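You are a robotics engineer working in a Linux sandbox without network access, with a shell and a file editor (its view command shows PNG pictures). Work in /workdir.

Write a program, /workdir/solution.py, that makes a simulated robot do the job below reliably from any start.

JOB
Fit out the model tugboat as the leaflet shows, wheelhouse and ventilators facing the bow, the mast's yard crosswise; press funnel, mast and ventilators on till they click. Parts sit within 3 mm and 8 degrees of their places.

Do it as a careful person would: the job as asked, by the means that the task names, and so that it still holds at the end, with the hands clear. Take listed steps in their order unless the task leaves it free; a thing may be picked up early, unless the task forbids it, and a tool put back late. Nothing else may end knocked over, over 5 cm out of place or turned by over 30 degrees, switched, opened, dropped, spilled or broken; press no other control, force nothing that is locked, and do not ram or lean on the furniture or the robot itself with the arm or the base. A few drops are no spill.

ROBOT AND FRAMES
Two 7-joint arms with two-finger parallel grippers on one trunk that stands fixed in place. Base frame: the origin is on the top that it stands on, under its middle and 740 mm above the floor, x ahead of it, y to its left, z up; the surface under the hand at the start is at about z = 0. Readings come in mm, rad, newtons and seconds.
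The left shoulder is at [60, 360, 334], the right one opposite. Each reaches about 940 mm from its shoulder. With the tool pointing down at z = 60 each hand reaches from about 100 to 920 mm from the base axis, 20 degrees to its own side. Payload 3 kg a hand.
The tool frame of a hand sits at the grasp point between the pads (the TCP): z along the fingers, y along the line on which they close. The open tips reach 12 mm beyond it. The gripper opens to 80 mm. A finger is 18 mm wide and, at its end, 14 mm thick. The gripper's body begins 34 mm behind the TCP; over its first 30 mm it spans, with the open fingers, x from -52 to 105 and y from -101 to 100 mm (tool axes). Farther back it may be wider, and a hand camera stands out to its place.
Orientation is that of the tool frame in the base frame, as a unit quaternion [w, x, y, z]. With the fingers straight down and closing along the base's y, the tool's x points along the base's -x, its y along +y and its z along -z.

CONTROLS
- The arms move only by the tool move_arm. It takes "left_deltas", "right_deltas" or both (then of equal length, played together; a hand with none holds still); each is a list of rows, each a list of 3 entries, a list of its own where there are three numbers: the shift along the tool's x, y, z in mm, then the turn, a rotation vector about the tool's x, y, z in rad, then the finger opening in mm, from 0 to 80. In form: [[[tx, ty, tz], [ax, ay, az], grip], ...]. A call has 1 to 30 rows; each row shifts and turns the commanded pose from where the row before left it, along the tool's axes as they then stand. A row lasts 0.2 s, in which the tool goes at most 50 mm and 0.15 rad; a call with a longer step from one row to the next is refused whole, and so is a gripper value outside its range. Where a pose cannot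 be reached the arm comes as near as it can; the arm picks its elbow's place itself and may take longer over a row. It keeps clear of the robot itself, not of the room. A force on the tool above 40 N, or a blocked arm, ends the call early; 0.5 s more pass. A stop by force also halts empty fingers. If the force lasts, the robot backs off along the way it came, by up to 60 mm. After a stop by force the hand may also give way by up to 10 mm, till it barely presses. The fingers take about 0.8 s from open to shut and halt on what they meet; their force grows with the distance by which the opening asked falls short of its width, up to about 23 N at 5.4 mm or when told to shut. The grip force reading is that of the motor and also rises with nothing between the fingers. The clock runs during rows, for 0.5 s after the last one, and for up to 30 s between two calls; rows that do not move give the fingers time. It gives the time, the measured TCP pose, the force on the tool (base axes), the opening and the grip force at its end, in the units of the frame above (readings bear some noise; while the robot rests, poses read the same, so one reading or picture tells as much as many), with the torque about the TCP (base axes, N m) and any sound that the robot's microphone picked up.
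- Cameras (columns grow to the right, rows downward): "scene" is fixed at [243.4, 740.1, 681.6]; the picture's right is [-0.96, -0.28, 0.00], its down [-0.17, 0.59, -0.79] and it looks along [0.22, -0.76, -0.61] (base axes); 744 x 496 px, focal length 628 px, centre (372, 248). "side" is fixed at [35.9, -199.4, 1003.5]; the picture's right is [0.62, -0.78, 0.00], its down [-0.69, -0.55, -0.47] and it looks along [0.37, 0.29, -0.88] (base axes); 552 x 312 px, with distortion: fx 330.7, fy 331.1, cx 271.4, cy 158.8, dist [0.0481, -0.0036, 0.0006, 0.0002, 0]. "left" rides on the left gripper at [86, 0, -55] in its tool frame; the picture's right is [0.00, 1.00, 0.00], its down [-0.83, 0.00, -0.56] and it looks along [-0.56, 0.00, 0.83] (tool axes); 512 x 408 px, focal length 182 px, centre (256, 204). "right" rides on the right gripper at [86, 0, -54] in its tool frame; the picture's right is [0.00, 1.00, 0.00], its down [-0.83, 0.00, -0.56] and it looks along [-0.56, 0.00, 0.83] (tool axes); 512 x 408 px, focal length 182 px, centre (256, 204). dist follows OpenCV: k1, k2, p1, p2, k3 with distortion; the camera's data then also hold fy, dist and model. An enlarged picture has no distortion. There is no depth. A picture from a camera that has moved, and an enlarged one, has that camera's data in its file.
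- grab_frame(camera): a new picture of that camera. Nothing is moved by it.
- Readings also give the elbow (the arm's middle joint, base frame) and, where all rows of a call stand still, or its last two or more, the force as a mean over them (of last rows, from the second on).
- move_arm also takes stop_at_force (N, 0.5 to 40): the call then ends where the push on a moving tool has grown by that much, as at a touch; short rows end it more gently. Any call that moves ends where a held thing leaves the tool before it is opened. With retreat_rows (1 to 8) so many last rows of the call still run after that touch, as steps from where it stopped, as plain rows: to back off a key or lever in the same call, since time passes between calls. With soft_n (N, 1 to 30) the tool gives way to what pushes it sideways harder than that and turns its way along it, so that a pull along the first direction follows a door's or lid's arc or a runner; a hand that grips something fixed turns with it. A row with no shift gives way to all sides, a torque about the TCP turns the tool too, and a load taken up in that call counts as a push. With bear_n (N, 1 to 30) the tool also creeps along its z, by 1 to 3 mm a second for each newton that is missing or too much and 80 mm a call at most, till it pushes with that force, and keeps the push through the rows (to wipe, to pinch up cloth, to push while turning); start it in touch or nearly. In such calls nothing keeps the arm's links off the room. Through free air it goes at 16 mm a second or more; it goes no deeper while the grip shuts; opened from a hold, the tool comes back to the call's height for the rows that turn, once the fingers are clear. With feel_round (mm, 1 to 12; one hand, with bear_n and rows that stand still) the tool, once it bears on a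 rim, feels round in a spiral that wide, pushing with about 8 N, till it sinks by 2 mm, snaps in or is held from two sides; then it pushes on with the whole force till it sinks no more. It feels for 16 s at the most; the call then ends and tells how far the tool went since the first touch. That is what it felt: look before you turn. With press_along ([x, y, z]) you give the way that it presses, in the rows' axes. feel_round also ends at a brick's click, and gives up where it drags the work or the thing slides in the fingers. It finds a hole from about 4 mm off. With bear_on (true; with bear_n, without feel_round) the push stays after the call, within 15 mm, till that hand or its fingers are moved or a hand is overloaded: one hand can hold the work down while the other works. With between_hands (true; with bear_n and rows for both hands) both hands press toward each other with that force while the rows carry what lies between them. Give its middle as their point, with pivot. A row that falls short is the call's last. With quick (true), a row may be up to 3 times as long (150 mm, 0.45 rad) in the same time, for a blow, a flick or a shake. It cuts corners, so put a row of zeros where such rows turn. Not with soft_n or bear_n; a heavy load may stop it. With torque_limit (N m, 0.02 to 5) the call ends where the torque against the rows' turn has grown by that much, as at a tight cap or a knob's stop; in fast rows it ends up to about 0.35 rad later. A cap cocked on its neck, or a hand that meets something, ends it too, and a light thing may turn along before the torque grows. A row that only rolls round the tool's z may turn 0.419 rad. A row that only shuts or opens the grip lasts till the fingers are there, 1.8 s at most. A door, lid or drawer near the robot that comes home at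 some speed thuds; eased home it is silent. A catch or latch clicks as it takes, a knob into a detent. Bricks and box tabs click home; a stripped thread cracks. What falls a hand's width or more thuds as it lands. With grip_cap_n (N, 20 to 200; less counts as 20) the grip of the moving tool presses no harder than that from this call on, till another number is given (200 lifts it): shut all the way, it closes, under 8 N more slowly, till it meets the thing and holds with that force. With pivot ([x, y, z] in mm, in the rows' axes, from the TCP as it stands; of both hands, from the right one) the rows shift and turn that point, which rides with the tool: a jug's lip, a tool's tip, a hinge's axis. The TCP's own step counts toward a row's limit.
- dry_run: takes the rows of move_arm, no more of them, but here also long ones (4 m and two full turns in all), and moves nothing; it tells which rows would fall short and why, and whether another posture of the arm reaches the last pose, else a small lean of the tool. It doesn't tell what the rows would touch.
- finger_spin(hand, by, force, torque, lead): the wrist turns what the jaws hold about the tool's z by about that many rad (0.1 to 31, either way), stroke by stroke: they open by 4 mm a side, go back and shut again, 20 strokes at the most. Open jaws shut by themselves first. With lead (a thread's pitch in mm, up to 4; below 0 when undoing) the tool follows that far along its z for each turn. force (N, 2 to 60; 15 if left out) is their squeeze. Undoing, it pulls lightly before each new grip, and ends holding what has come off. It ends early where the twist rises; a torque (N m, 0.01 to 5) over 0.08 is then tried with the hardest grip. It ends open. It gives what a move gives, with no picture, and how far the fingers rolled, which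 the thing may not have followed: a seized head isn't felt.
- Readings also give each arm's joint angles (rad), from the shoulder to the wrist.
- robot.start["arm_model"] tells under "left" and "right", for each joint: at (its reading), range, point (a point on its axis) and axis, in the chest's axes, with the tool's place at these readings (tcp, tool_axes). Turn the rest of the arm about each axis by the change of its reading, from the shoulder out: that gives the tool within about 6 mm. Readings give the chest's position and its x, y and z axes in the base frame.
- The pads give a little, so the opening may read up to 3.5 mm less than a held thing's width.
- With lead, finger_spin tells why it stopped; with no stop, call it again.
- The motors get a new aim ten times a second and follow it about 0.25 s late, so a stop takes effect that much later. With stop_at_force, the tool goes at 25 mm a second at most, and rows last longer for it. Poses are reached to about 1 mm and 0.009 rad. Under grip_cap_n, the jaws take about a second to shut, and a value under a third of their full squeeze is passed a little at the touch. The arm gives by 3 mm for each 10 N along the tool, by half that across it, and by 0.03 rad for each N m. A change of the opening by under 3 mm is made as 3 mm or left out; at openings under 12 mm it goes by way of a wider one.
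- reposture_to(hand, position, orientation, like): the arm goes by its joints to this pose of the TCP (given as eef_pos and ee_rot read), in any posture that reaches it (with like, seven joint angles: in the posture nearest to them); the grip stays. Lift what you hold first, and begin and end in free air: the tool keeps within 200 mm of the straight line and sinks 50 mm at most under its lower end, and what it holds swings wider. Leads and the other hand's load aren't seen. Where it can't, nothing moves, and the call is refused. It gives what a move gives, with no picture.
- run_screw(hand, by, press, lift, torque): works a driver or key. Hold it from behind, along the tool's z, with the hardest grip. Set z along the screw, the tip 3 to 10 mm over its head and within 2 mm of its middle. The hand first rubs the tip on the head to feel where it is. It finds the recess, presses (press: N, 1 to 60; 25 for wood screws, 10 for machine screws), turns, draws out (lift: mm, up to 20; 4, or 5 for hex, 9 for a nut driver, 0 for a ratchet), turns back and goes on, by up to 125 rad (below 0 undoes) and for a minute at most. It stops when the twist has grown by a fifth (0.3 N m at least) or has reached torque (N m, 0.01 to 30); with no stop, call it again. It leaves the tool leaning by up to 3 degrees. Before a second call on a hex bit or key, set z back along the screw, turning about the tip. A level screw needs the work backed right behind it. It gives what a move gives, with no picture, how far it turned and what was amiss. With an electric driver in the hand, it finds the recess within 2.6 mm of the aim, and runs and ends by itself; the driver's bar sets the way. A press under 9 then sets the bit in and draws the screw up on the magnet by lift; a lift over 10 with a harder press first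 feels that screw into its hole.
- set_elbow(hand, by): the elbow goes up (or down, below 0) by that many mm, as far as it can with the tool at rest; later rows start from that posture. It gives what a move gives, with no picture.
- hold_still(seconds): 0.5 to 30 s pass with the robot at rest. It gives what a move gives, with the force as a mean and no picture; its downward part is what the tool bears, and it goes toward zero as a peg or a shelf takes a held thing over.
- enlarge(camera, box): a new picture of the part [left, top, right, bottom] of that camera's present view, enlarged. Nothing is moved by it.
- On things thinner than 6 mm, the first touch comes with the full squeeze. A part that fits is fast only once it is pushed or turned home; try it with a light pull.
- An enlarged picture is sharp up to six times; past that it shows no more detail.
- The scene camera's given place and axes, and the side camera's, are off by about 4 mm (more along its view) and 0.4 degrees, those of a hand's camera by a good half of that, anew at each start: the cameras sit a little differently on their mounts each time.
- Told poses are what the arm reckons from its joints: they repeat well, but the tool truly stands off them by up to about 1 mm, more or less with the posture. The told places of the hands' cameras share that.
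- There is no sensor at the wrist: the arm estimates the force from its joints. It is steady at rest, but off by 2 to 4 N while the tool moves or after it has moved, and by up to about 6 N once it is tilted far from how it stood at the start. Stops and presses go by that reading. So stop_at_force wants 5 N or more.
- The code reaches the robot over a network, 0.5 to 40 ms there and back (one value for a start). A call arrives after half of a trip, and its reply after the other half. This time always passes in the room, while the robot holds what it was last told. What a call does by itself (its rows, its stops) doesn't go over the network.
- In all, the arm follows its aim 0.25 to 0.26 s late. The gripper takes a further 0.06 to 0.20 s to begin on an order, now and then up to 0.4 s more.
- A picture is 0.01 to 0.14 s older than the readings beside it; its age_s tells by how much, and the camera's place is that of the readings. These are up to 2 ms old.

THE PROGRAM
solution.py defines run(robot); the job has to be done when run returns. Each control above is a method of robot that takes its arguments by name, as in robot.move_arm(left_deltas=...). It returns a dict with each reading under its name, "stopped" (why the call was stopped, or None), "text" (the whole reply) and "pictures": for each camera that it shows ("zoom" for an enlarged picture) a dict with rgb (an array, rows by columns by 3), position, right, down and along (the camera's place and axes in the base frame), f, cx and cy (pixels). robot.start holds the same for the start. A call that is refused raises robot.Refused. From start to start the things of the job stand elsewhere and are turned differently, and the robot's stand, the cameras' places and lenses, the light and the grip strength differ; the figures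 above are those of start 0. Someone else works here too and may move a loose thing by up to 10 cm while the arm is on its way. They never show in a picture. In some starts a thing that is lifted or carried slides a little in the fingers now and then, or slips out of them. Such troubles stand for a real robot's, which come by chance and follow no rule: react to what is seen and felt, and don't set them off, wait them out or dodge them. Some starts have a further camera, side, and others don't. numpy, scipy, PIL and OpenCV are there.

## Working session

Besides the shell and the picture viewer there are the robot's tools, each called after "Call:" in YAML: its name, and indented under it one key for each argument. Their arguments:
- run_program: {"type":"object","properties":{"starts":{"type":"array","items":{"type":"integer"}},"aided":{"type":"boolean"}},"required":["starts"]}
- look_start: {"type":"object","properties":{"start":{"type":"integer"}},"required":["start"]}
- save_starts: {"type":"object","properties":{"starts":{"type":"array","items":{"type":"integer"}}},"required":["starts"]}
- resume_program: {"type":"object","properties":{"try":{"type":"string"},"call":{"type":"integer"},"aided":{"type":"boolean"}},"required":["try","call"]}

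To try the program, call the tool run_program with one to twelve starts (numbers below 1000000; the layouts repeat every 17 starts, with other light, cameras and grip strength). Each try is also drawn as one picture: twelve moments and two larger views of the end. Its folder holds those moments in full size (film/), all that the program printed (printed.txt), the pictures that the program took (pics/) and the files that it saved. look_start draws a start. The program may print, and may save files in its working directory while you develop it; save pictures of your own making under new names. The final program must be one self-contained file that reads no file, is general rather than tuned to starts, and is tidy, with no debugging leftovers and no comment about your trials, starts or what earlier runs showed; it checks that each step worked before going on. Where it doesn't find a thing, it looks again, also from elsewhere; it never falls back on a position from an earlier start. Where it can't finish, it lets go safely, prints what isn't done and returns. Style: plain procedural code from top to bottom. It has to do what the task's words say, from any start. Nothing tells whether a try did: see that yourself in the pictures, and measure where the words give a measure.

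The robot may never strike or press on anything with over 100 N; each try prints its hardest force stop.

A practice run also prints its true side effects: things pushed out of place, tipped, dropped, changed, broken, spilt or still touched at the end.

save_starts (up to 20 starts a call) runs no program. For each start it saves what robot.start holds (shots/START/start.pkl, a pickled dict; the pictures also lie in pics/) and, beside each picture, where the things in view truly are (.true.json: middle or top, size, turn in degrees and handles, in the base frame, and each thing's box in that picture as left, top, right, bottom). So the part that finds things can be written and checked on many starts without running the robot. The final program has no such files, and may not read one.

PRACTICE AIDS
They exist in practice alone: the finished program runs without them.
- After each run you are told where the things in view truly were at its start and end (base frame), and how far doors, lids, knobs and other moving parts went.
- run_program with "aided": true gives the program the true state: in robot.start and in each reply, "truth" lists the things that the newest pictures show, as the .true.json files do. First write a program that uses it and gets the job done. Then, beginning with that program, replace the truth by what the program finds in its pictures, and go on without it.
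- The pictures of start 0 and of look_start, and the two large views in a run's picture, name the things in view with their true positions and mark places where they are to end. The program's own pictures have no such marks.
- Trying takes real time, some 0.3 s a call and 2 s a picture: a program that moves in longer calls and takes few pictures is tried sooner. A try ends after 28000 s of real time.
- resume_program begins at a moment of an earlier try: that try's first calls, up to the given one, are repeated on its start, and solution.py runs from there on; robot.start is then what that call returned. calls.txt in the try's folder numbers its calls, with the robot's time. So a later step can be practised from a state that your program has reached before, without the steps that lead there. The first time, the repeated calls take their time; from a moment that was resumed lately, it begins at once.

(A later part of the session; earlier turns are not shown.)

View /tmp/m.png

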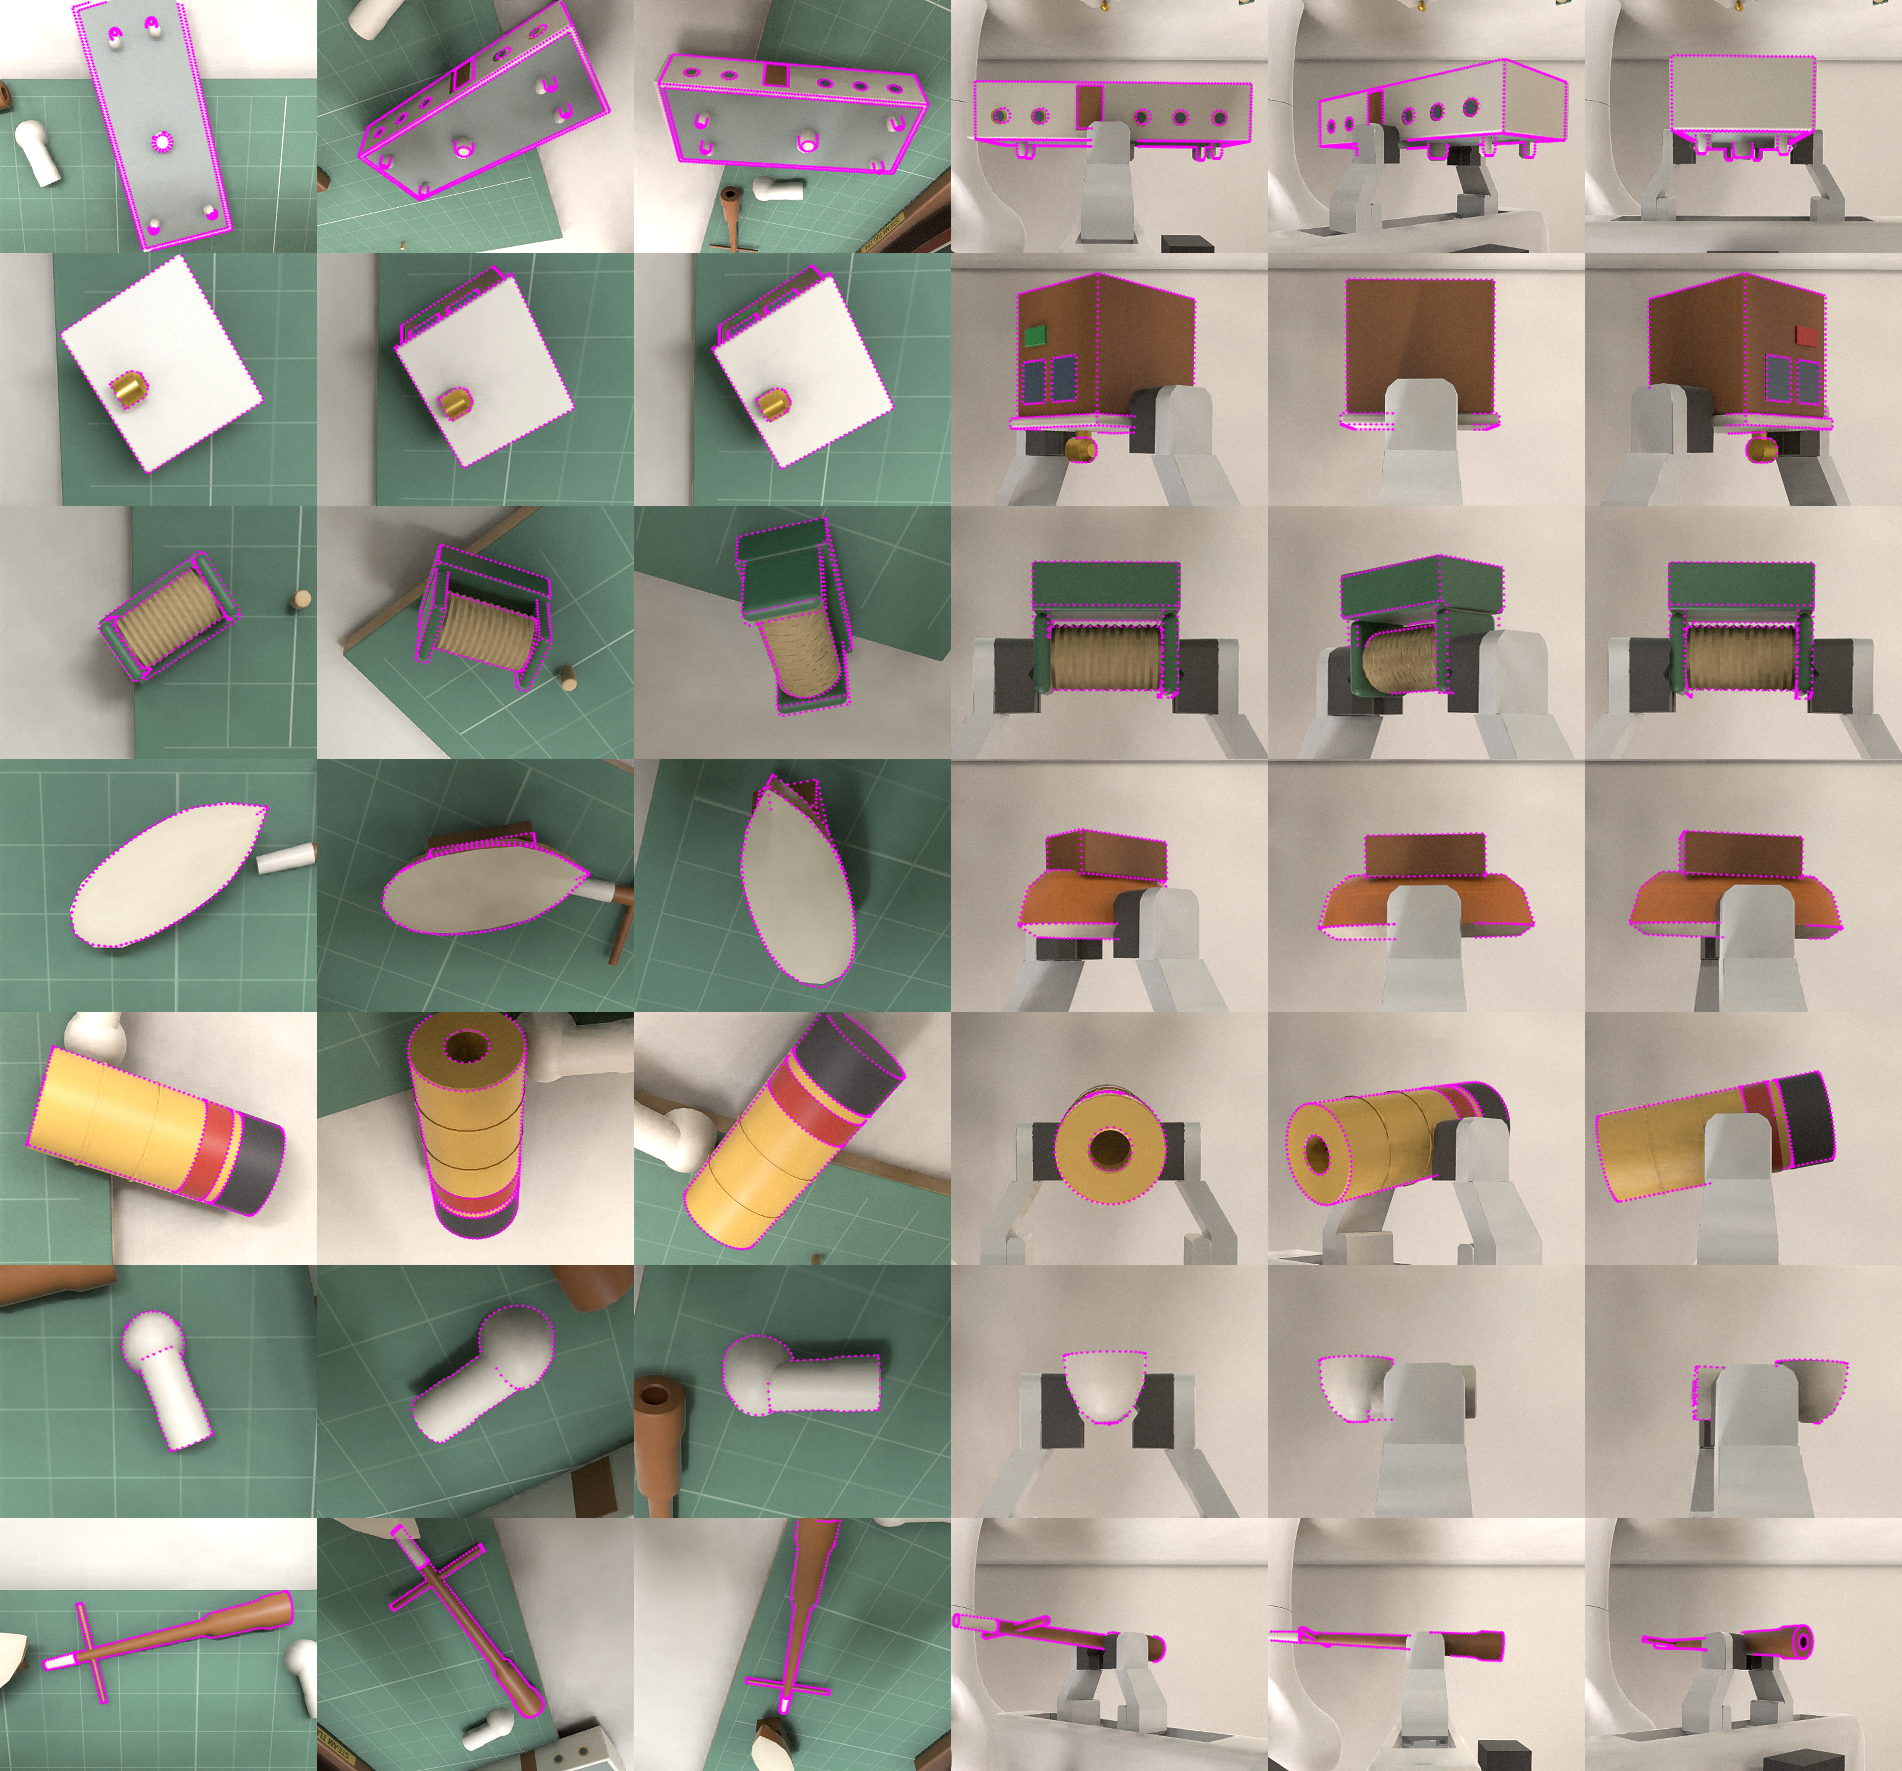

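```bash
cd /workdir && ls -la . src dev runs | head -120
```

```text
.:
total 40
drwxr-xr-x  8 agent agent 4096 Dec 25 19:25 .
drwxr-xr-x 22 root  root  4096 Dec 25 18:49 ..
drwxr-xr-x  2 agent agent 4096 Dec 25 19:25 dev
drwxr-xr-x  2 agent agent 4096 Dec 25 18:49 pics
drwxr-xr-x 24 agent agent 4096 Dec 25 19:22 runs
drwxr-xr-x 19 agent agent 4096 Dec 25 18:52 shots
-rw-r--r--  1 agent agent 6155 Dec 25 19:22 solution.py
drwxr-xr-x  2 agent agent 4096 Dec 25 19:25 src
drwxr-xr-x  3 agent agent 4096 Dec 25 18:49 start0

dev:
total 44
drwxr-xr-x 2 agent agent 4096 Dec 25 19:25 .
drwxr-xr-x 8 agent agent 4096 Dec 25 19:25 ..
-rw-r--r-- 1 agent agent 2307 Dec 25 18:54 base.py
-rw-r--r-- 1 agent agent 1702 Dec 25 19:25 cal1.py
-rw-r--r-- 1 agent agent 3938 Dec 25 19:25 dims.py
-rw-r--r-- 1 agent agent 1457 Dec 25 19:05 grid.py
-rw-r--r-- 1 agent agent 2633 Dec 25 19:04 kin0.py
-rw-r--r-- 1 agent agent 1639 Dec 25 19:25 lib.py
-rw-r--r-- 1 agent agent  404 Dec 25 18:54 mont.py
-rw-r--r-- 1 agent agent 1053 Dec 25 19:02 ortho.py

runs:
total 96
drwxr-xr-x 24 agent agent 4096 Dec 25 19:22 .
drwxr-xr-x  8 agent agent 4096 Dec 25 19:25 ..
drwxr-xr-x  3 agent agent 4096 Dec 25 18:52 002_start1
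drwxr-xr-x  4 agent agent 4096 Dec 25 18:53 003_start0
drwxr-xr-x  4 agent agent 4096 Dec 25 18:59 004_start0
drwxr-xr-x  4 agent agent 4096 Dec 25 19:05 005_start0
drwxr-xr-x  4 agent agent 4096 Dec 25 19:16 006_start0
drwxr-xr-x  4 agent agent 4096 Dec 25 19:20 007_start0
drwxr-xr-x  4 agent agent 4096 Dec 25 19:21 007_start1
drwxr-xr-x  4 agent agent 4096 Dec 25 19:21 007_start10
drwxr-xr-x  4 agent agent 4096 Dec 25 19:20 007_start11
drwxr-xr-x  4 agent agent 4096 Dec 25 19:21 007_start2
drwxr-xr-x  4 agent agent 4096 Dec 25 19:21 007_start3
drwxr-xr-x  4 agent agent 4096 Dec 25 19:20 007_start4
drwxr-xr-x  4 agent agent 4096 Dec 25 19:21 007_start5
drwxr-xr-x  4 agent agent 4096 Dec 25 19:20 007_start6
drwxr-xr-x  4 agent agent 4096 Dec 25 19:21 007_start7
drwxr-xr-x  4 agent agent 4096 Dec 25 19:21 007_start8
drwxr-xr-x  4 agent agent 4096 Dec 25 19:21 007_start9
drwxr-xr-x  4 agent agent 4096 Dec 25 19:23 008_start12
drwxr-xr-x  4 agent agent 4096 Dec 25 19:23 008_start13
drwxr-xr-x  4 agent agent 4096 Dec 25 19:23 008_start14
drwxr-xr-x  4 agent agent 4096 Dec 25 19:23 008_start15
drwxr-xr-x  4 agent agent 4096 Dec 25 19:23 008_start16

src:
total 24
drwxr-xr-x 2 agent agent 4096 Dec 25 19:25 .
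drwxr-xr-x 8 agent agent 4096 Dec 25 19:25 ..
-rw-r--r-- 1 agent agent 1742 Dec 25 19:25 00_head.py
-rw-r--r-- 1 agent agent 3950 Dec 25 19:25 10_solid.py
-rw-r--r-- 1 agent agent 5651 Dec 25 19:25 30_fit.py
```

```bash
cd /workdir && cat src/00_head.py src/10_solid.py src/30_fit.py
```

```text
"""Fits out the model tugboat in the order of its leaflet.

Lengths are in mm, angles in degrees unless they are joint angles. A pose is a 4x4 matrix.
The frame of the hull and of every part has x toward the bow, y to port and z up, with the
origin in the middle of the deck or of the part's underside.
"""
import cv2
import numpy as np
from scipy.spatial import ConvexHull
from scipy.spatial.transform import Rotation


# ---------------------------------------------------------------- poses

X, Y, Z = np.eye(3)


def unit(v):
    v = np.asarray(v, float)
    return v / np.maximum(np.linalg.norm(v, axis=-1, keepdims=True), 1e-9)


def frame(rot, place):
    pose = np.eye(4)
    pose[:3, :3], pose[:3, 3] = rot, place
    return pose


def shift(x, y, z):
    return frame(np.eye(3), (x, y, z))


def turn(axis, degrees):
    return frame(Rotation.from_rotvec(unit(axis) * np.radians(degrees)).as_matrix(), (0, 0, 0))


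def inverse(pose):
    return frame(pose[:3, :3].T, -pose[:3, :3].T @ pose[:3, 3])


def carry(pose, points):
    return np.asarray(points, float) @ pose[:3, :3].T + pose[:3, 3]


def rotvec(rot):
    return Rotation.from_matrix(rot).as_rotvec()


def angle_between(a, b):
    return np.degrees(np.arccos(np.clip(unit(a) @ unit(b), -1, 1)))


def swing(a, b):
    """The shortest turn that takes direction a to direction b."""
    axis = np.cross(unit(a), unit(b))
    return turn(axis if np.linalg.norm(axis) > 1e-6 else np.cross(a, (0.6, 0.8, 0)), angle_between(a, b))


def nudged(pose, step, about):
    """The pose shifted by step[:3] and turned by the rotation vector step[3:] about a point."""
    rot = Rotation.from_rotvec(step[3:]).as_matrix()
    return frame(rot, about - rot @ about + step[:3]) @ pose


# ---------------------------------------------------------------- solids made of convex pieces

def box(paint, xs, ys, zs):
    return paint, np.array([(x, y, z) for x in xs for y in ys for z in zs], float)


def lathe(paint, profile, pose=np.eye(4), sides=20):
    """A piece that is round about z; the profile lists (z, radius)."""
    around = np.arange(sides) * 2 * np.pi / sides
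    return paint, carry(pose, [(r * np.cos(a), r * np.sin(a), z) for z, r in profile for a in around])


def peg(paint, x, y, z, radius, tip):
    return lathe(paint, [(0, radius), (PEG_HEIGHT - 2, radius), (PEG_HEIGHT, tip)], shift(x, y, z), 16)


def solid(pieces):
    """The bounding planes of all pieces in one array, and where each piece begins in it."""
    planes = [np.unique(ConvexHull(points).equations.round(4), axis=0) for _, points in pieces]
    corners = np.concatenate([points for _, points in pieces])
    middle = (corners.min(0) + corners.max(0)) / 2
    return dict(planes=np.concatenate(planes), first=np.cumsum([0] + [len(p) for p in planes[:-1]]),
                corners=corners, middle=middle, radius=np.linalg.norm(corners - middle, axis=1).max())


def distances(body, points):
    """How far each point lies outside each piece; below 0 inside."""
    return np.maximum.reduceat(points @ body["planes"][:, :3].T + body["planes"][:, 3], body["first"], axis=1)


def hidden(body, eye, points, margin):
    """Whether the body, grown by the margin, stands between the eye and each point."""
    normals, rays = body["planes"][:, :3], points - eye
    slope = rays @ normals.T
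    cut = (margin - normals @ eye - body["planes"][:, 3]) / np.where(np.abs(slope) < 1e-9, 1e-9, slope)
    enter = np.maximum.reduceat(np.where(slope < 0, cut, 0), body["first"], axis=1)
    leave = np.minimum.reduceat(np.where(slope < 0, 9, cut), body["first"], axis=1)
    return ((enter < leave) & (enter < 1 - 0.4 / np.linalg.norm(rays, axis=1, keepdims=True))).any(1)


def edge_points(a, b, spacing):
    count = max(1, round(np.linalg.norm(b - a) / spacing))
    return a + np.outer((np.arange(count) + 0.5) / count, b - a), np.linalg.norm(b - a) / count


def model(pieces, spacing):
    """A solid with points along its edges and over its skin, for matching it to pictures."""
    body, edges, skin = solid(pieces), [], []
    dice = np.random.default_rng(0)
    for index, (paint, points) in enumerate(pieces):
        hull = ConvexHull(points)
        normals = hull.equations[:, :3]
        for face, corners in enumerate(hull.simplices):
            for k, other in enumerate(hull.neighbors[face]):
                if other > face and normals[face] @ normals[other] < 0.9995:
                    a, b = points[np.delete(corners, k)]
                    spots, length = edge_points(a, b, spacing)
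                    edges += [(*p, *unit(b - a), *normals[face], *normals[other], length, index) for p in spots]
            a, b, c = points[corners]
            count = int(np.linalg.norm(np.cross(b - a, c - a)) / 2 / spacing ** 2 + dice.random())
            skin += [(*(w @ (a, b, c)), *normals[face], PAINTS.index(paint), index)
                     for w in dice.dirichlet((1, 1, 1), count)]
    edges, skin = dice.permutation(edges), dice.permutation(skin)
    edges = edges[distances(body, edges[:, :3]).min(1) > -0.04]
    skin = skin[distances(body, skin[:, :3] + 0.05 * skin[:, 3:6]).min(1) > 0]
    same_paint = np.array([[a == b and i != j for j, (b, _) in enumerate(pieces)] for i, (a, _) in enumerate(pieces)])
    joint = ((distances(body, edges[:, :3]) < 0.04) & same_paint[edges[:, 13].astype(int)]).any(1)
    crease = ((edges[:, 6:9] * edges[:, 9:12]).sum(1) < 0.6) & ~joint
    return dict(body, edge=edges[:, :3], along=edges[:, 3:6], side_a=edges[:, 6:9], side_b=edges[:, 9:12],
                length=edges[:, 12], crease=crease, joint=joint,
                skin=skin[:, :3], normal=skin[:, 3:6], paint=skin[:, 6].astype(int))


# ---------------------------------------------------------------- fitting a model to pictures

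def project(view, points):
    """Pixel positions and depths of points."""
    local = carry(view["to_camera"], points)
    depth = np.maximum(local[..., 2], 1)
    return local[..., :2] * (view["f"] / depth)[..., None] + view["centre"], depth


def sample(image, spots):
    spots = spots.astype(np.float32)
    flat = spots.reshape(-1, spots.shape[-2], 2)
    values = cv2.remap(image, flat, None, cv2.INTER_LINEAR, borderMode=cv2.BORDER_REPLICATE)
    return values.reshape(spots.shape[:-1] + image.shape[2:])


def in_sight(shape, pose, view, points, others):
    """Whether points of a shape, given in its own frame, show in the picture."""
    world = carry(pose, points)
    spots, depth = project(view, world)
    seen = (depth > 20) & (spots > 3).all(1) & (spots < np.array(view["image"].shape[1::-1]) - 4).all(1)
    seen[seen] = ~hidden(shape, carry(inverse(pose), view["eye"]), points[seen], -0.03)
    for body, place in others + view["hands"]:
        back = inverse(place)
        seen[seen] = ~hidden(body, carry(back, view["eye"]), carry(back, world[seen]), 0.6)
    return seen


def facing_edges(shape, eye):
    """The edge points that lie on the outline or on a crease turned to the eye."""
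    rays = eye - shape["edge"]
    a, b = (rays * shape["side_a"]).sum(1) > 0, (rays * shape["side_b"]).sum(1) > 0
    return np.flatnonzero(((a != b) & ~shape["joint"]) | (a & b & shape["crease"]))


def visible_edges(shape, pose, view, others):
    chosen = facing_edges(shape, carry(inverse(pose), view["eye"]))[:700]
    return chosen[in_sight(shape, pose, view, shape["edge"][chosen], others)]


def across_edges(view, points, along):
    """For edge points: pixel position, pixel direction across the edge, and mm per pixel."""
    spots, depth = project(view, points)
    ahead = unit(project(view, points + 0.1 * along)[0] - spots)
    return spots, ahead[..., ::-1] * (1, -1), depth / view["f"]


def find_edges(view, spots, across, reach):
    """Looks across each edge point for the nearest clear edge: its offset in pixels and its clearness."""
    steps = np.arange(-int(reach) - 2, int(reach) + 3)
    line = spots[:, None] + steps[:, None] * across[:, None]
    beside = 1.5 * across[:, None, ::-1] * (1, -1)
    profile = sum(sample(view["image"], line + k * beside) for k in (-1, 0, 1)) / 3
    slope = np.linalg.norm(profile[:, 2:] - profile[:, :-2], axis=2) / (profile.mean((1, 2))[:, None] + 30)
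    before, here, after = slope[:, :-2], slope[:, 1:-1], slope[:, 2:]
    clear = here ** 2 / (here ** 2 + 0.09 ** 2) * (here >= before) * (here > after)
    best = (clear * np.exp(-(steps[2:-2] / reach) ** 2)).argmax(1)
    at = np.arange(len(best)), best
    between = 0.5 * (after[at] - before[at]) / np.maximum(2 * here[at] - before[at] - after[at], 1e-6)
    return steps[2:-2][best] + np.clip(between, -0.5, 0.5), clear[at]


def fit(shape, pose, views, others=(), reaches=(3, 2, 1, 0.6), leeway=(5, 10), freedom=np.eye(6), play=0.4):
    """Moves a shape till its edges lie on those of the pictures.

    reaches are the search widths in mm, leeway the expected error of the given pose in mm and
    degrees, freedom the allowed motions, play how far one picture may be off against another.
    Returns the pose and the share of the visible edges that the pictures bear out.
    """
    free, count = len(freedom), len(views)
    stiffness = np.diag(np.repeat((leeway[0], np.radians(leeway[1])), 3) ** -2.0)
    prior = np.diag(np.r_[np.zeros(free), np.full(2 * count, play ** -2.0)])
    prior[:free, :free] = freedom @ stiffness @ freedom.T
    moved, share = np.zeros(free + 2 * count), 0.0
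    for reach in reaches:
        chosen = [visible_edges(shape, pose, view, list(others)) for view in views]
        for _ in range(3):
            middle, rows = carry(pose, shape["middle"]), []
            for k, (view, pick) in enumerate(zip(views, chosen)):
                if len(pick) < 8:
                    continue
                points = carry(pose, shape["edge"][pick])
                spots, across, scale = across_edges(view, points, shape["along"][pick] @ pose[:3, :3].T)
                own = slice(free + 2 * k, free + 2 * k + 2)
                offset, clear = find_edges(view, spots + moved[own] / scale[:, None], across,
                                           max(2.5, reach / scale.mean()))
                slant = -(across * (spots - view["centre"])).sum(1) / view["f"]
                push = np.c_[across, slant] @ view["to_camera"][:3, :3]
                slopes = np.zeros((len(pick), len(moved)))
                slopes[:, :free] = np.c_[push, np.cross(points - middle, push)] @ freedom.T
                slopes[:, own] = across
                rows.append(np.c_[slopes, offset * scale, clear, shape["length"][pick], scale])
            if not rows:
                return pose, 0.0
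            rows = np.concatenate(rows)
            slopes, (error, clear, length, scale) = rows[:, :-4], rows[:, -4:].T
            spread, step = np.maximum(reach / 4, 0.7 * scale), np.zeros(len(moved))
            for _ in range(4):
                weight = clear * length / 3 / (spread ** 2 + (error - slopes @ step) ** 2)
                step = np.linalg.solve(slopes.T * weight @ slopes + prior, slopes.T @ (weight * error) - prior @ moved)
            moved += step
            pose = nudged(pose, step[:free] @ freedom, middle)
            near = np.exp(-((error - slopes @ step) / np.maximum(0.45, 1.2 * scale)) ** 2)
            share = (near * clear) @ length / length.sum()
    return pose, share
```

```bash
cd /workdir && cat dev/dims.py dev/lib.py dev/cal1.py dev/base.py dev/kin0.py
```

```text
PAINTS=['white','cream','slate','yellow','red','black','brown','orange','green','rope','brass','glass','steel','deck']
PEG_HEIGHT=8
ALONG_X=turn(Y,90); ALONG_Y=turn(X,-90)
def m_deckhouse(d):
    P=[box('white',(-65,65),(-26,26),(0,d['h'])),box('slate',(-65+d['rim'],65-d['rim']),(-26+d['rim'],26-d['rim']),(d['h']-1,d['h']+0.1))]
    pg=lambda x,y,r,t: lathe('white',[(0,r),(d['ph']-d['pc'],r),(d['ph'],t)],shift(x,y,d['h']),16)
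    P+=[pg(d['fx'],0,d['fr'],d['ft'])]+[pg(d['wx'],s*d['wy'],d['r'],d['t']) for s in (1,-1)]+[pg(d['vx'],s*d['vy'],d['r'],d['t']) for s in (1,-1)]
    P+=[box('brown',(d['d0'],d['d1']),(-26.2,26.2),(d['dz0'],d['dz1']))]
    P+=[lathe('brass',[(-26.3,d['pr']),(26.3,d['pr'])],shift(d['p%d'%i],0,d['pz'])@ALONG_Y,12) for i in range(5)]
    return P
D_deckhouse=dict(h=27,rim=2,ph=8,pc=2,fx=-8,fr=5,ft=3.8,wx=47,wy=9,r=2.5,t=1.3,vx=-52,vy=16.5,d0=5,d1=17,dz0=1.5,dz1=21.5,pr=3.6,pz=16,p0=-50,p1=-32,p2=-14,p3=34,p4=52)
def m_wheelhouse(d):
    return [box('brown',(-d['x'],d['x']),(-d['y'],d['y']),(0,d['z'])),box('white',(-d['rx'],d['rx']),(-d['ry'],d['ry']),(d['z'],d['rz'])),
            lathe('brass',[(d['l0'],2),(d['l0']+2,d['lr']),(d['l1'],d['lr'])],shift(0,0,d['lz'])@ALONG_X,12),
            box('glass',(d['w0'],d['w1']),(-d['y']-.2,d['y']+.2),(d['wz0'],d['wz1'])),box('glass',(d['w2'],d['w3']),(-d['y']-.2,d['y']+.2),(d['wz0'],d['wz1']))]+\
           [box('glass',(d['x']-1,d['x']+.2),(c*d['fp']-d['fw'],c*d['fp']+d['fw']),(d['wz0'],d['wz1'])) for c in (-1,0,1)]
D_wheelhouse=dict(x=17,y=20,z=36,rx=18.5,ry=21.5,rz=39,l0=6,l1=14,lr=3.8,lz=45,w0=-9,w1=1,w2=4,w3=14,wz0=20,wz1=32,fp=12,fw=5)
def m_winch(d):
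    return [box('green',(-d['x'],d['x']),(-d['y'],d['y']),(0,d['z']))]+[box('green',(-d['cx'],d['cx']),(s*d['c0'],s*d['c1']),(d['z'],d['cz'])) for s in (1,-1)]+\
        [lathe('rope',[(-d['dl'],d['dr']),(d['dl'],d['dr'])],shift(0,0,d['dz'])@ALONG_Y)]
D_winch=dict(x=11,y=17,z=10,cx=9,c0=13.5,c1=17,cz=30,dl=13.4,dr=7.8,dz=21)
def m_lifeboat(d):
    ol=np.array([(0,d['y0'])]+[(s*d['b%d'%i],d['y%d'%i]) for i in range(1,8) for s in (1,-1)]+[(0,d['y8'])])
    ring=lambda sx,sy,z:[(x*sx,y*sy,z) for x,y in ol]
    return [box('brown',(-d['x'],d['x']),(-d['y'],d['y']),(0,d['z'])),('orange',np.array(ring(d['s0'],d['t0'],d['z0'])+ring(d['s1'],d['t1'],d['z1'])+ring(1,1,d['z2']))),
            ('cream',np.array(ring(1,1,d['z2'])+ring(d['s3'],d['t3'],d['z3'])))]
D_lifeboat=dict(x=7,y=16,z=11,y0=-30,y1=-28,y2=-23,y3=-15,y4=-5,y5=5,y6=14,y7=22,y8=30,b1=4.5,b2=8.5,b3=11,b4=12,b5=11.8,b6=10,b7=6,s0=.45,t0=.72,z0=10,s1=.85,t1=.9,z1=14.5,z2=24,s3=.5,t3=.85,z3=27)
def m_funnel(d):
    r=d['r']
    return [lathe('yellow',[(0,r),(d['b'],r)],sides=32),lathe('red',[(d['r0'],r+.1),(d['r1'],r+.1)],sides=32),lathe('black',[(d['b'],d['rb']),(68,d['rb'])],sides=32),
            lathe('black',[(-.1,d['s']),(1,d['s'])])]
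D_funnel=dict(r=13.6,b=55,r0=44,r1=52,rb=13.6,s=5.3)
def m_vent(d):
    return [lathe('white',[(0,d['r0']),(d['z0'],d['r0']),(d['z1'],d['r1'])]),lathe('white',[(d['z1'],d['r1']),(d['z2'],d['r1'])]),
            lathe('white',[(d['x0'],d['h0']),(d['x1'],d['h1']),(d['x2'],d['h2']),(d['x3'],d['h3'])],shift(0,0,d['hz'])@ALONG_X),
            lathe('red',[(d['x3']-1,7.5),(d['x3']+.1,7.5)],shift(0,0,d['hz'])@ALONG_X),lathe('black',[(-.1,2.8),(1,2.8)])]
D_vent=dict(r0=6.5,z0=9,z1=12,r1=6,z2=26,x0=-6.3,h0=2.5,x1=-3.5,h1=5.8,x2=2,h2=8.5,x3=8.5,h3=9,hz=29)
def m_mast(d):
    return [lathe('brown',[(0,d['r0']),(d['z0'],d['r0']),(d['z1'],d['r1'])]),lathe('brown',[(d['z1'],d['r1']),(d['z2'],d['r2']),(d['z3'],d['r3'])]),
            lathe('brown',[(d['z3'],d['r3']),(d['z4'],d['r4'])]),lathe('white',[(d['z4'],d['r5']),(120,d['r6'])]),
            lathe('brown',[(-24,d['yr']),(24,d['yr'])],shift(d['yx'],0,d['yz'])@ALONG_Y,12),lathe('black',[(-.1,d['s']),(1,d['s'])])]
D_mast=dict(r0=7.5,z0=10,z1=14,r1=6.2,z2=37,r2=5.7,z3=41,r3=3.7,z4=104,r4=2.6,r5=2.8,r6=2.3,yr=1.5,yx=0,yz=96,s=3.3)
import sys,glob,pickle,os
sys.path.insert(0,'/workdir/dev')
from grid import tile
for f in ('00_head','10_solid','30_fit'): exec(open(f'/workdir/src/{f}.py').read())
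exec(open('/workdir/dev/dims.py').read())
def mkview(z,hands=(),corr=None):
    cam=frame(np.array([z['right'],z['down'],z['along']]).T,z['position'])
    u,_,vt=np.linalg.svd(cam[:3,:3]);cam[:3,:3]=u@vt
    if corr is not None: cam=cam@corr
    return dict(image=cv2.GaussianBlur(z['rgb'].astype(np.float32),(0,0),1.0),rgb=z['rgb'],to_camera=inverse(cam),eye=cam[:3,3],f=z['f'],centre=np.array([z['cx'],z['cy']])-0.5,hands=list(hands))
def finger_pieces(gap):
    P=[]
    for s in (1,-1):
        g=gap/2
        P+=[box('black',(-8.8,8.8),(s*g,s*(g+13.2)),(-5.5,12)),
            ('white',np.array([(x*w,s*(g+y),z) for x in (1,-1) for w,y,z in ((8.8,7,-5),(8.8,13.2,-5),(10.5,17,-22),(10.5,25,-22))])),
            box('white',(-10.5,10.5),(s*(g+10.5),s*(g+25)),(-36,-22))]
    return P+[box('white',(-19,19),(-102,102),(-125,-34))]
def hands_of(p,R,gap): return [(solid(finger_pieces(gap)),frame(R,p))]
def draw(view,items,scale=1,others=(),crop=None):
    im=np.clip(255*(view['rgb'][:,:,::-1]/255.*1.15)**0.8,0,255).astype(np.uint8)
    im=cv2.resize(im,None,fx=scale,fy=scale,interpolation=cv2.INTER_CUBIC)
    for shape,pose in items:
        ch=facing_edges(shape,carry(inverse(pose),view['eye']))
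        ch=ch[in_sight(shape,pose,view,shape['edge'][ch],list(others))]
        for u,v in project(view,carry(pose,shape['edge'][ch]))[0]:
            cv2.circle(im,(int(((u+.5)*scale-.5)*16),int(((v+.5)*scale-.5)*16)),12,(255,0,255),-1,cv2.LINE_AA,4)
    return im
from lib import *
T,D1=pickle.load(open('/workdir/runs/004_start0/parts.pkl','rb'))
D2=pickle.load(open('/workdir/runs/006_start0/views.pkl','rb'))
DOWN=np.diag([-1.,1,-1,1])
def lying(c,az,pitch,zc):  # part z along azimuth az, part x down
    return shift(*c)@turn(Z,az)@turn(Y,90+pitch)@shift(0,0,-zc)
INIT=dict(deckhouse=shift(242,92,9)@turn(Z,195),wheelhouse=shift(288,-250,9)@turn(Z,122+180),winch=shift(446,-273,9)@turn(Z,34),lifeboat=shift(253,-137,9)@turn(Z,32),
 funnel=lying((406,280,20),72,11,34),vent=lying((256,22,17.5),200,0,19),mast=lying((237,-52,14),283,3,60))
KEY=dict(deckhouse='deckhouse0',wheelhouse='wheelhouse1',winch='towing winch2',lifeboat='lifeboat3',funnel='funnel4',vent='cowl ventilator6',mast='mast7')
GR=dict(deckhouse=([242,92,40],15),wheelhouse=([288,-250,50],32),winch=([446,-273,38],34),lifeboat=([253,-137,37],122),vent=([262,24,24],20),mast=([232,-32,23],103),funnel=([408,286,27],74))
def setup(n):
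    out=[]
    for z in D1[KEY[n]]: out.append([mkview(z),INIT[n]])
    c,yaw=GR[n];G=inverse(shift(*c)@turn(Z,yaw)@DOWN)@INIT[n]
    for tag,h,z,L,(p,R),g in D2:
        if tag==n: out.append([mkview(z,hands_of(p,R,g)),frame(R,p)@G])
    return out
if __name__=='__main__':
    ims=[];res={}
    for n in INIT:
        M=model(globals()['m_'+n](globals()['D_'+n]),1.5)
        S=setup(n)
        for s in S:
            s[1],q=fit(M,s[1],[s[0]],reaches=(6,4,3,2,1,0.6),leeway=(3,3),play=0.01);print('%.2f'%q,end=' ')
        print(n,len(M['edge']),len(M['skin']),len(M['planes']))
        res[n]=[s[1] for s in S]
        ims+=[draw(S[i][0],[(M,S[i][1])],0.62) for i in (0,2,3,6,7,8)]
    pickle.dump(res,open('/tmp/init.pkl','wb'))
    tile(ims,6,'/tmp/m.png')
import numpy as np, cv2, pickle, time
from scipy.spatial.transform import Rotation as Rot

def quat_R(q):
    return Rot.from_quat([q[1],q[2],q[3],q[0]]).as_matrix()
def R_quat(R):
    q=Rot.from_matrix(R).as_quat(); return [float(q[3]),float(q[0]),float(q[1]),float(q[2])]
def rz(a): return Rot.from_rotvec([0,0,np.radians(a)]).as_matrix()
def ry(a): return Rot.from_rotvec([0,np.radians(a),0]).as_matrix()
def rx(a): return Rot.from_rotvec([np.radians(a),0,0]).as_matrix()
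DOWN=np.diag([-1.,1,-1])
S={}
def pose(h):
    r=S['last']; return np.array(r[h+'_eef_pos'],float),quat_R(r[h+'_ee_rot'])
def rows_to(p0,R0,p1,R1,grip,step=45,turn=0.14):
    rv=Rot.from_matrix(R0.T@R1).as_rotvec()
    n=max(1,int(np.ceil(max(np.linalg.norm(p1-p0)/step,np.linalg.norm(rv)/turn))))
    rows=[];R=R0
    for i in range(n):
        rows.append([list(map(float,R.T@(p1-p0)/n)),list(map(float,rv/n)),float(grip)])
        R=R@Rot.from_rotvec(rv/n).as_matrix()
    return rows
def goto(robot,h,p,R,grip=80,**kw):
    p0,R0=pose(h)
    rows=rows_to(p0,R0,np.array(p,float),R,grip)
    for i in range(0,len(rows),30):
        S['last']=robot.move_arm(**{h+'_deltas':rows[i:i+30]},**kw)
    p0,R0=pose(h)
    print(h,'goto',np.round(p,1),'err',np.round(p0-p,1),np.round(Rot.from_matrix(R0.T@R).as_rotvec(),3),S['last']['stopped'],'q',S['last'][h+'_joint angles'])
    return S['last']
def proj(c,P):
    d=np.asarray(P,float)-c['position']
    z=d@c['along']
    return np.stack([c['cx']+c['f']*(d@c['right'])/z,c['cy']+c['f']*(d@c['down'])/z],-1)
def zoom_at(robot,cam,c,P,w,h=None):
    u,v=proj(c,P); h=h or w
    H,W=c['rgb'].shape[:2]
    l=int(np.clip(u-w/2,0,W-w));t=int(np.clip(v-h/2,0,H-h))
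    r=robot.enlarge(camera=cam,box=[l,t,l+w,t+h])
    return r['pictures']['zoom']
CAM_P=np.array([86.,0,-55]); CAM_A=np.array([-0.5623,0,0.8269])
def view_pose(P,dist,az,el,up=0):
    """camera looks at P from distance dist; az: direction it looks in (deg), el: 90 straight down"""
    R=rz(az)@ry(el+up-55.8)@DOWN
    d=rz(az)@np.array([np.cos(np.radians(el)),0,-np.sin(np.radians(el))])
    C=np.asarray(P,float)-dist*d
    return C-R@CAM_P,R
def cam_at(robot,h):
    p,R=pose(h)
    return dict(position=p+R@CAM_P,right=R@[0,1,0],down=R@[-0.8269,0,-0.5623],along=R@CAM_A,f=181.7,cx=256,cy=204,rgb=np.zeros((408,512,1)))
def rot_about(axis, angles):
    K=np.array([[0,-axis[2],axis[1]],[axis[2],0,-axis[0]],[-axis[1],axis[0],0]])
    a=np.asarray(angles)[:,None,None]
    return np.eye(3)+np.sin(a)*K+(1-np.cos(a))*(K@K)
ARM={}
def load_arms(start):
    for h in ('left','right'):
        m=start['arm_model'][h];C=np.array(start['chest axes']).T;c=np.array(start['chest position'])
        ax=np.array(m['axis'])@C.T;ax/=np.linalg.norm(ax,axis=1)[:,None]
        ARM[h]=dict(at=np.array(m['at']),lo=np.array(m['range'])[:,0],hi=np.array(m['range'])[:,1],axis=ax,point=np.array(m['point'])@C.T+c,tcp=C@m['tcp']+c,R=C@np.array(m['tool_axes']).T)
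def fk(h,Q):
    m=ARM[h];Q=np.atleast_2d(Q);n=len(Q)
    R=np.tile(np.eye(3),(n,1,1));t=np.zeros((n,3));pts=[];axs=[]
    for j in range(7):
        p=R@m['point'][j]+t;pts.append(p);axs.append(R@m['axis'][j])
        R=R@rot_about(m['axis'][j],Q[:,j]-m['at'][j]);t=p-R@m['point'][j]
    return R@m['tcp']+t,R@m['R'],np.stack(pts,1),np.stack(axs,1)
def ik(h,p,R,Q,iters=60,relax=0.1):
    m=ARM[h];Q=np.array(Q,float)
    for it in range(iters):
        pp,RR,pts,axs=fk(h,Q)
        e=np.concatenate([(p-pp)/300,Rot.from_matrix(R@RR.transpose(0,2,1)).as_rotvec()],1)
        J=np.concatenate([np.cross(axs,pp[:,None]-pts)/300,axs],2).transpose(0,2,1)
        Ji=J.transpose(0,2,1)@np.linalg.inv(J@J.transpose(0,2,1)+1e-3*np.eye(6))
        g=np.zeros_like(Q)
        if it<iters-8:
            g=relax*(3*np.clip(m['lo']+0.6-Q,0,None)-3*np.clip(Q-m['hi']+0.6,0,None)); g[:,2]-=relax*Q[:,2]
        d=(Ji@(e-(J@g[...,None])[...,0])[...,None])[...,0]+g
        Q=np.clip(Q+d/np.maximum(1,np.abs(d).max(1,keepdims=True)/0.4),m['lo'],m['hi'])
    return Q,np.linalg.norm(e,axis=1)
def best_ik(h,p,R):
    m=ARM[h];s=m['point'][0];a=np.arctan2(p[1]-s[1],p[0]-s[0])*m['axis'][0][2]
    seeds=[[a,0.1,0,2.2,q5,1.2,q7] for q5 in (0,1.3,-1.3) for q7 in (-2.8,-0.8,1.2)]
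    Q,e=ik(h,np.array(p,float),R,seeds)
    mar=np.minimum(Q-m['lo'],m['hi']-Q).min(1)
    el=fk(h,Q)[2][:,3]
    c=np.where((e<3e-3)&(mar>0.03)&(el[:,1]>-520),np.abs(Q[:,2])+0.3*np.abs(Q[:,4])-2*np.minimum(mar,0.5),99)
    return Q[c.argmin()] if c.min()<99 else None
def jump(robot,h,p,R):
    q=best_ik(h,p,R)
    if q is None: print(h,'no ik',np.round(p));return False
    try: S['last']=robot.reposture_to(hand=h,position=list(map(float,p)),orientation=R_quat(R),like=list(map(float,q)))
    except robot.Refused as e: print('refused',e);return False
    p0,R0=pose(h)
    print(h,'jump',np.round(p),'err',np.round(p0-p,1),S['last']['stopped'],np.round(q,2),np.round(S['last'][h+'_joint angles']-q,2),'t',S['last']['time'])
    return True
```

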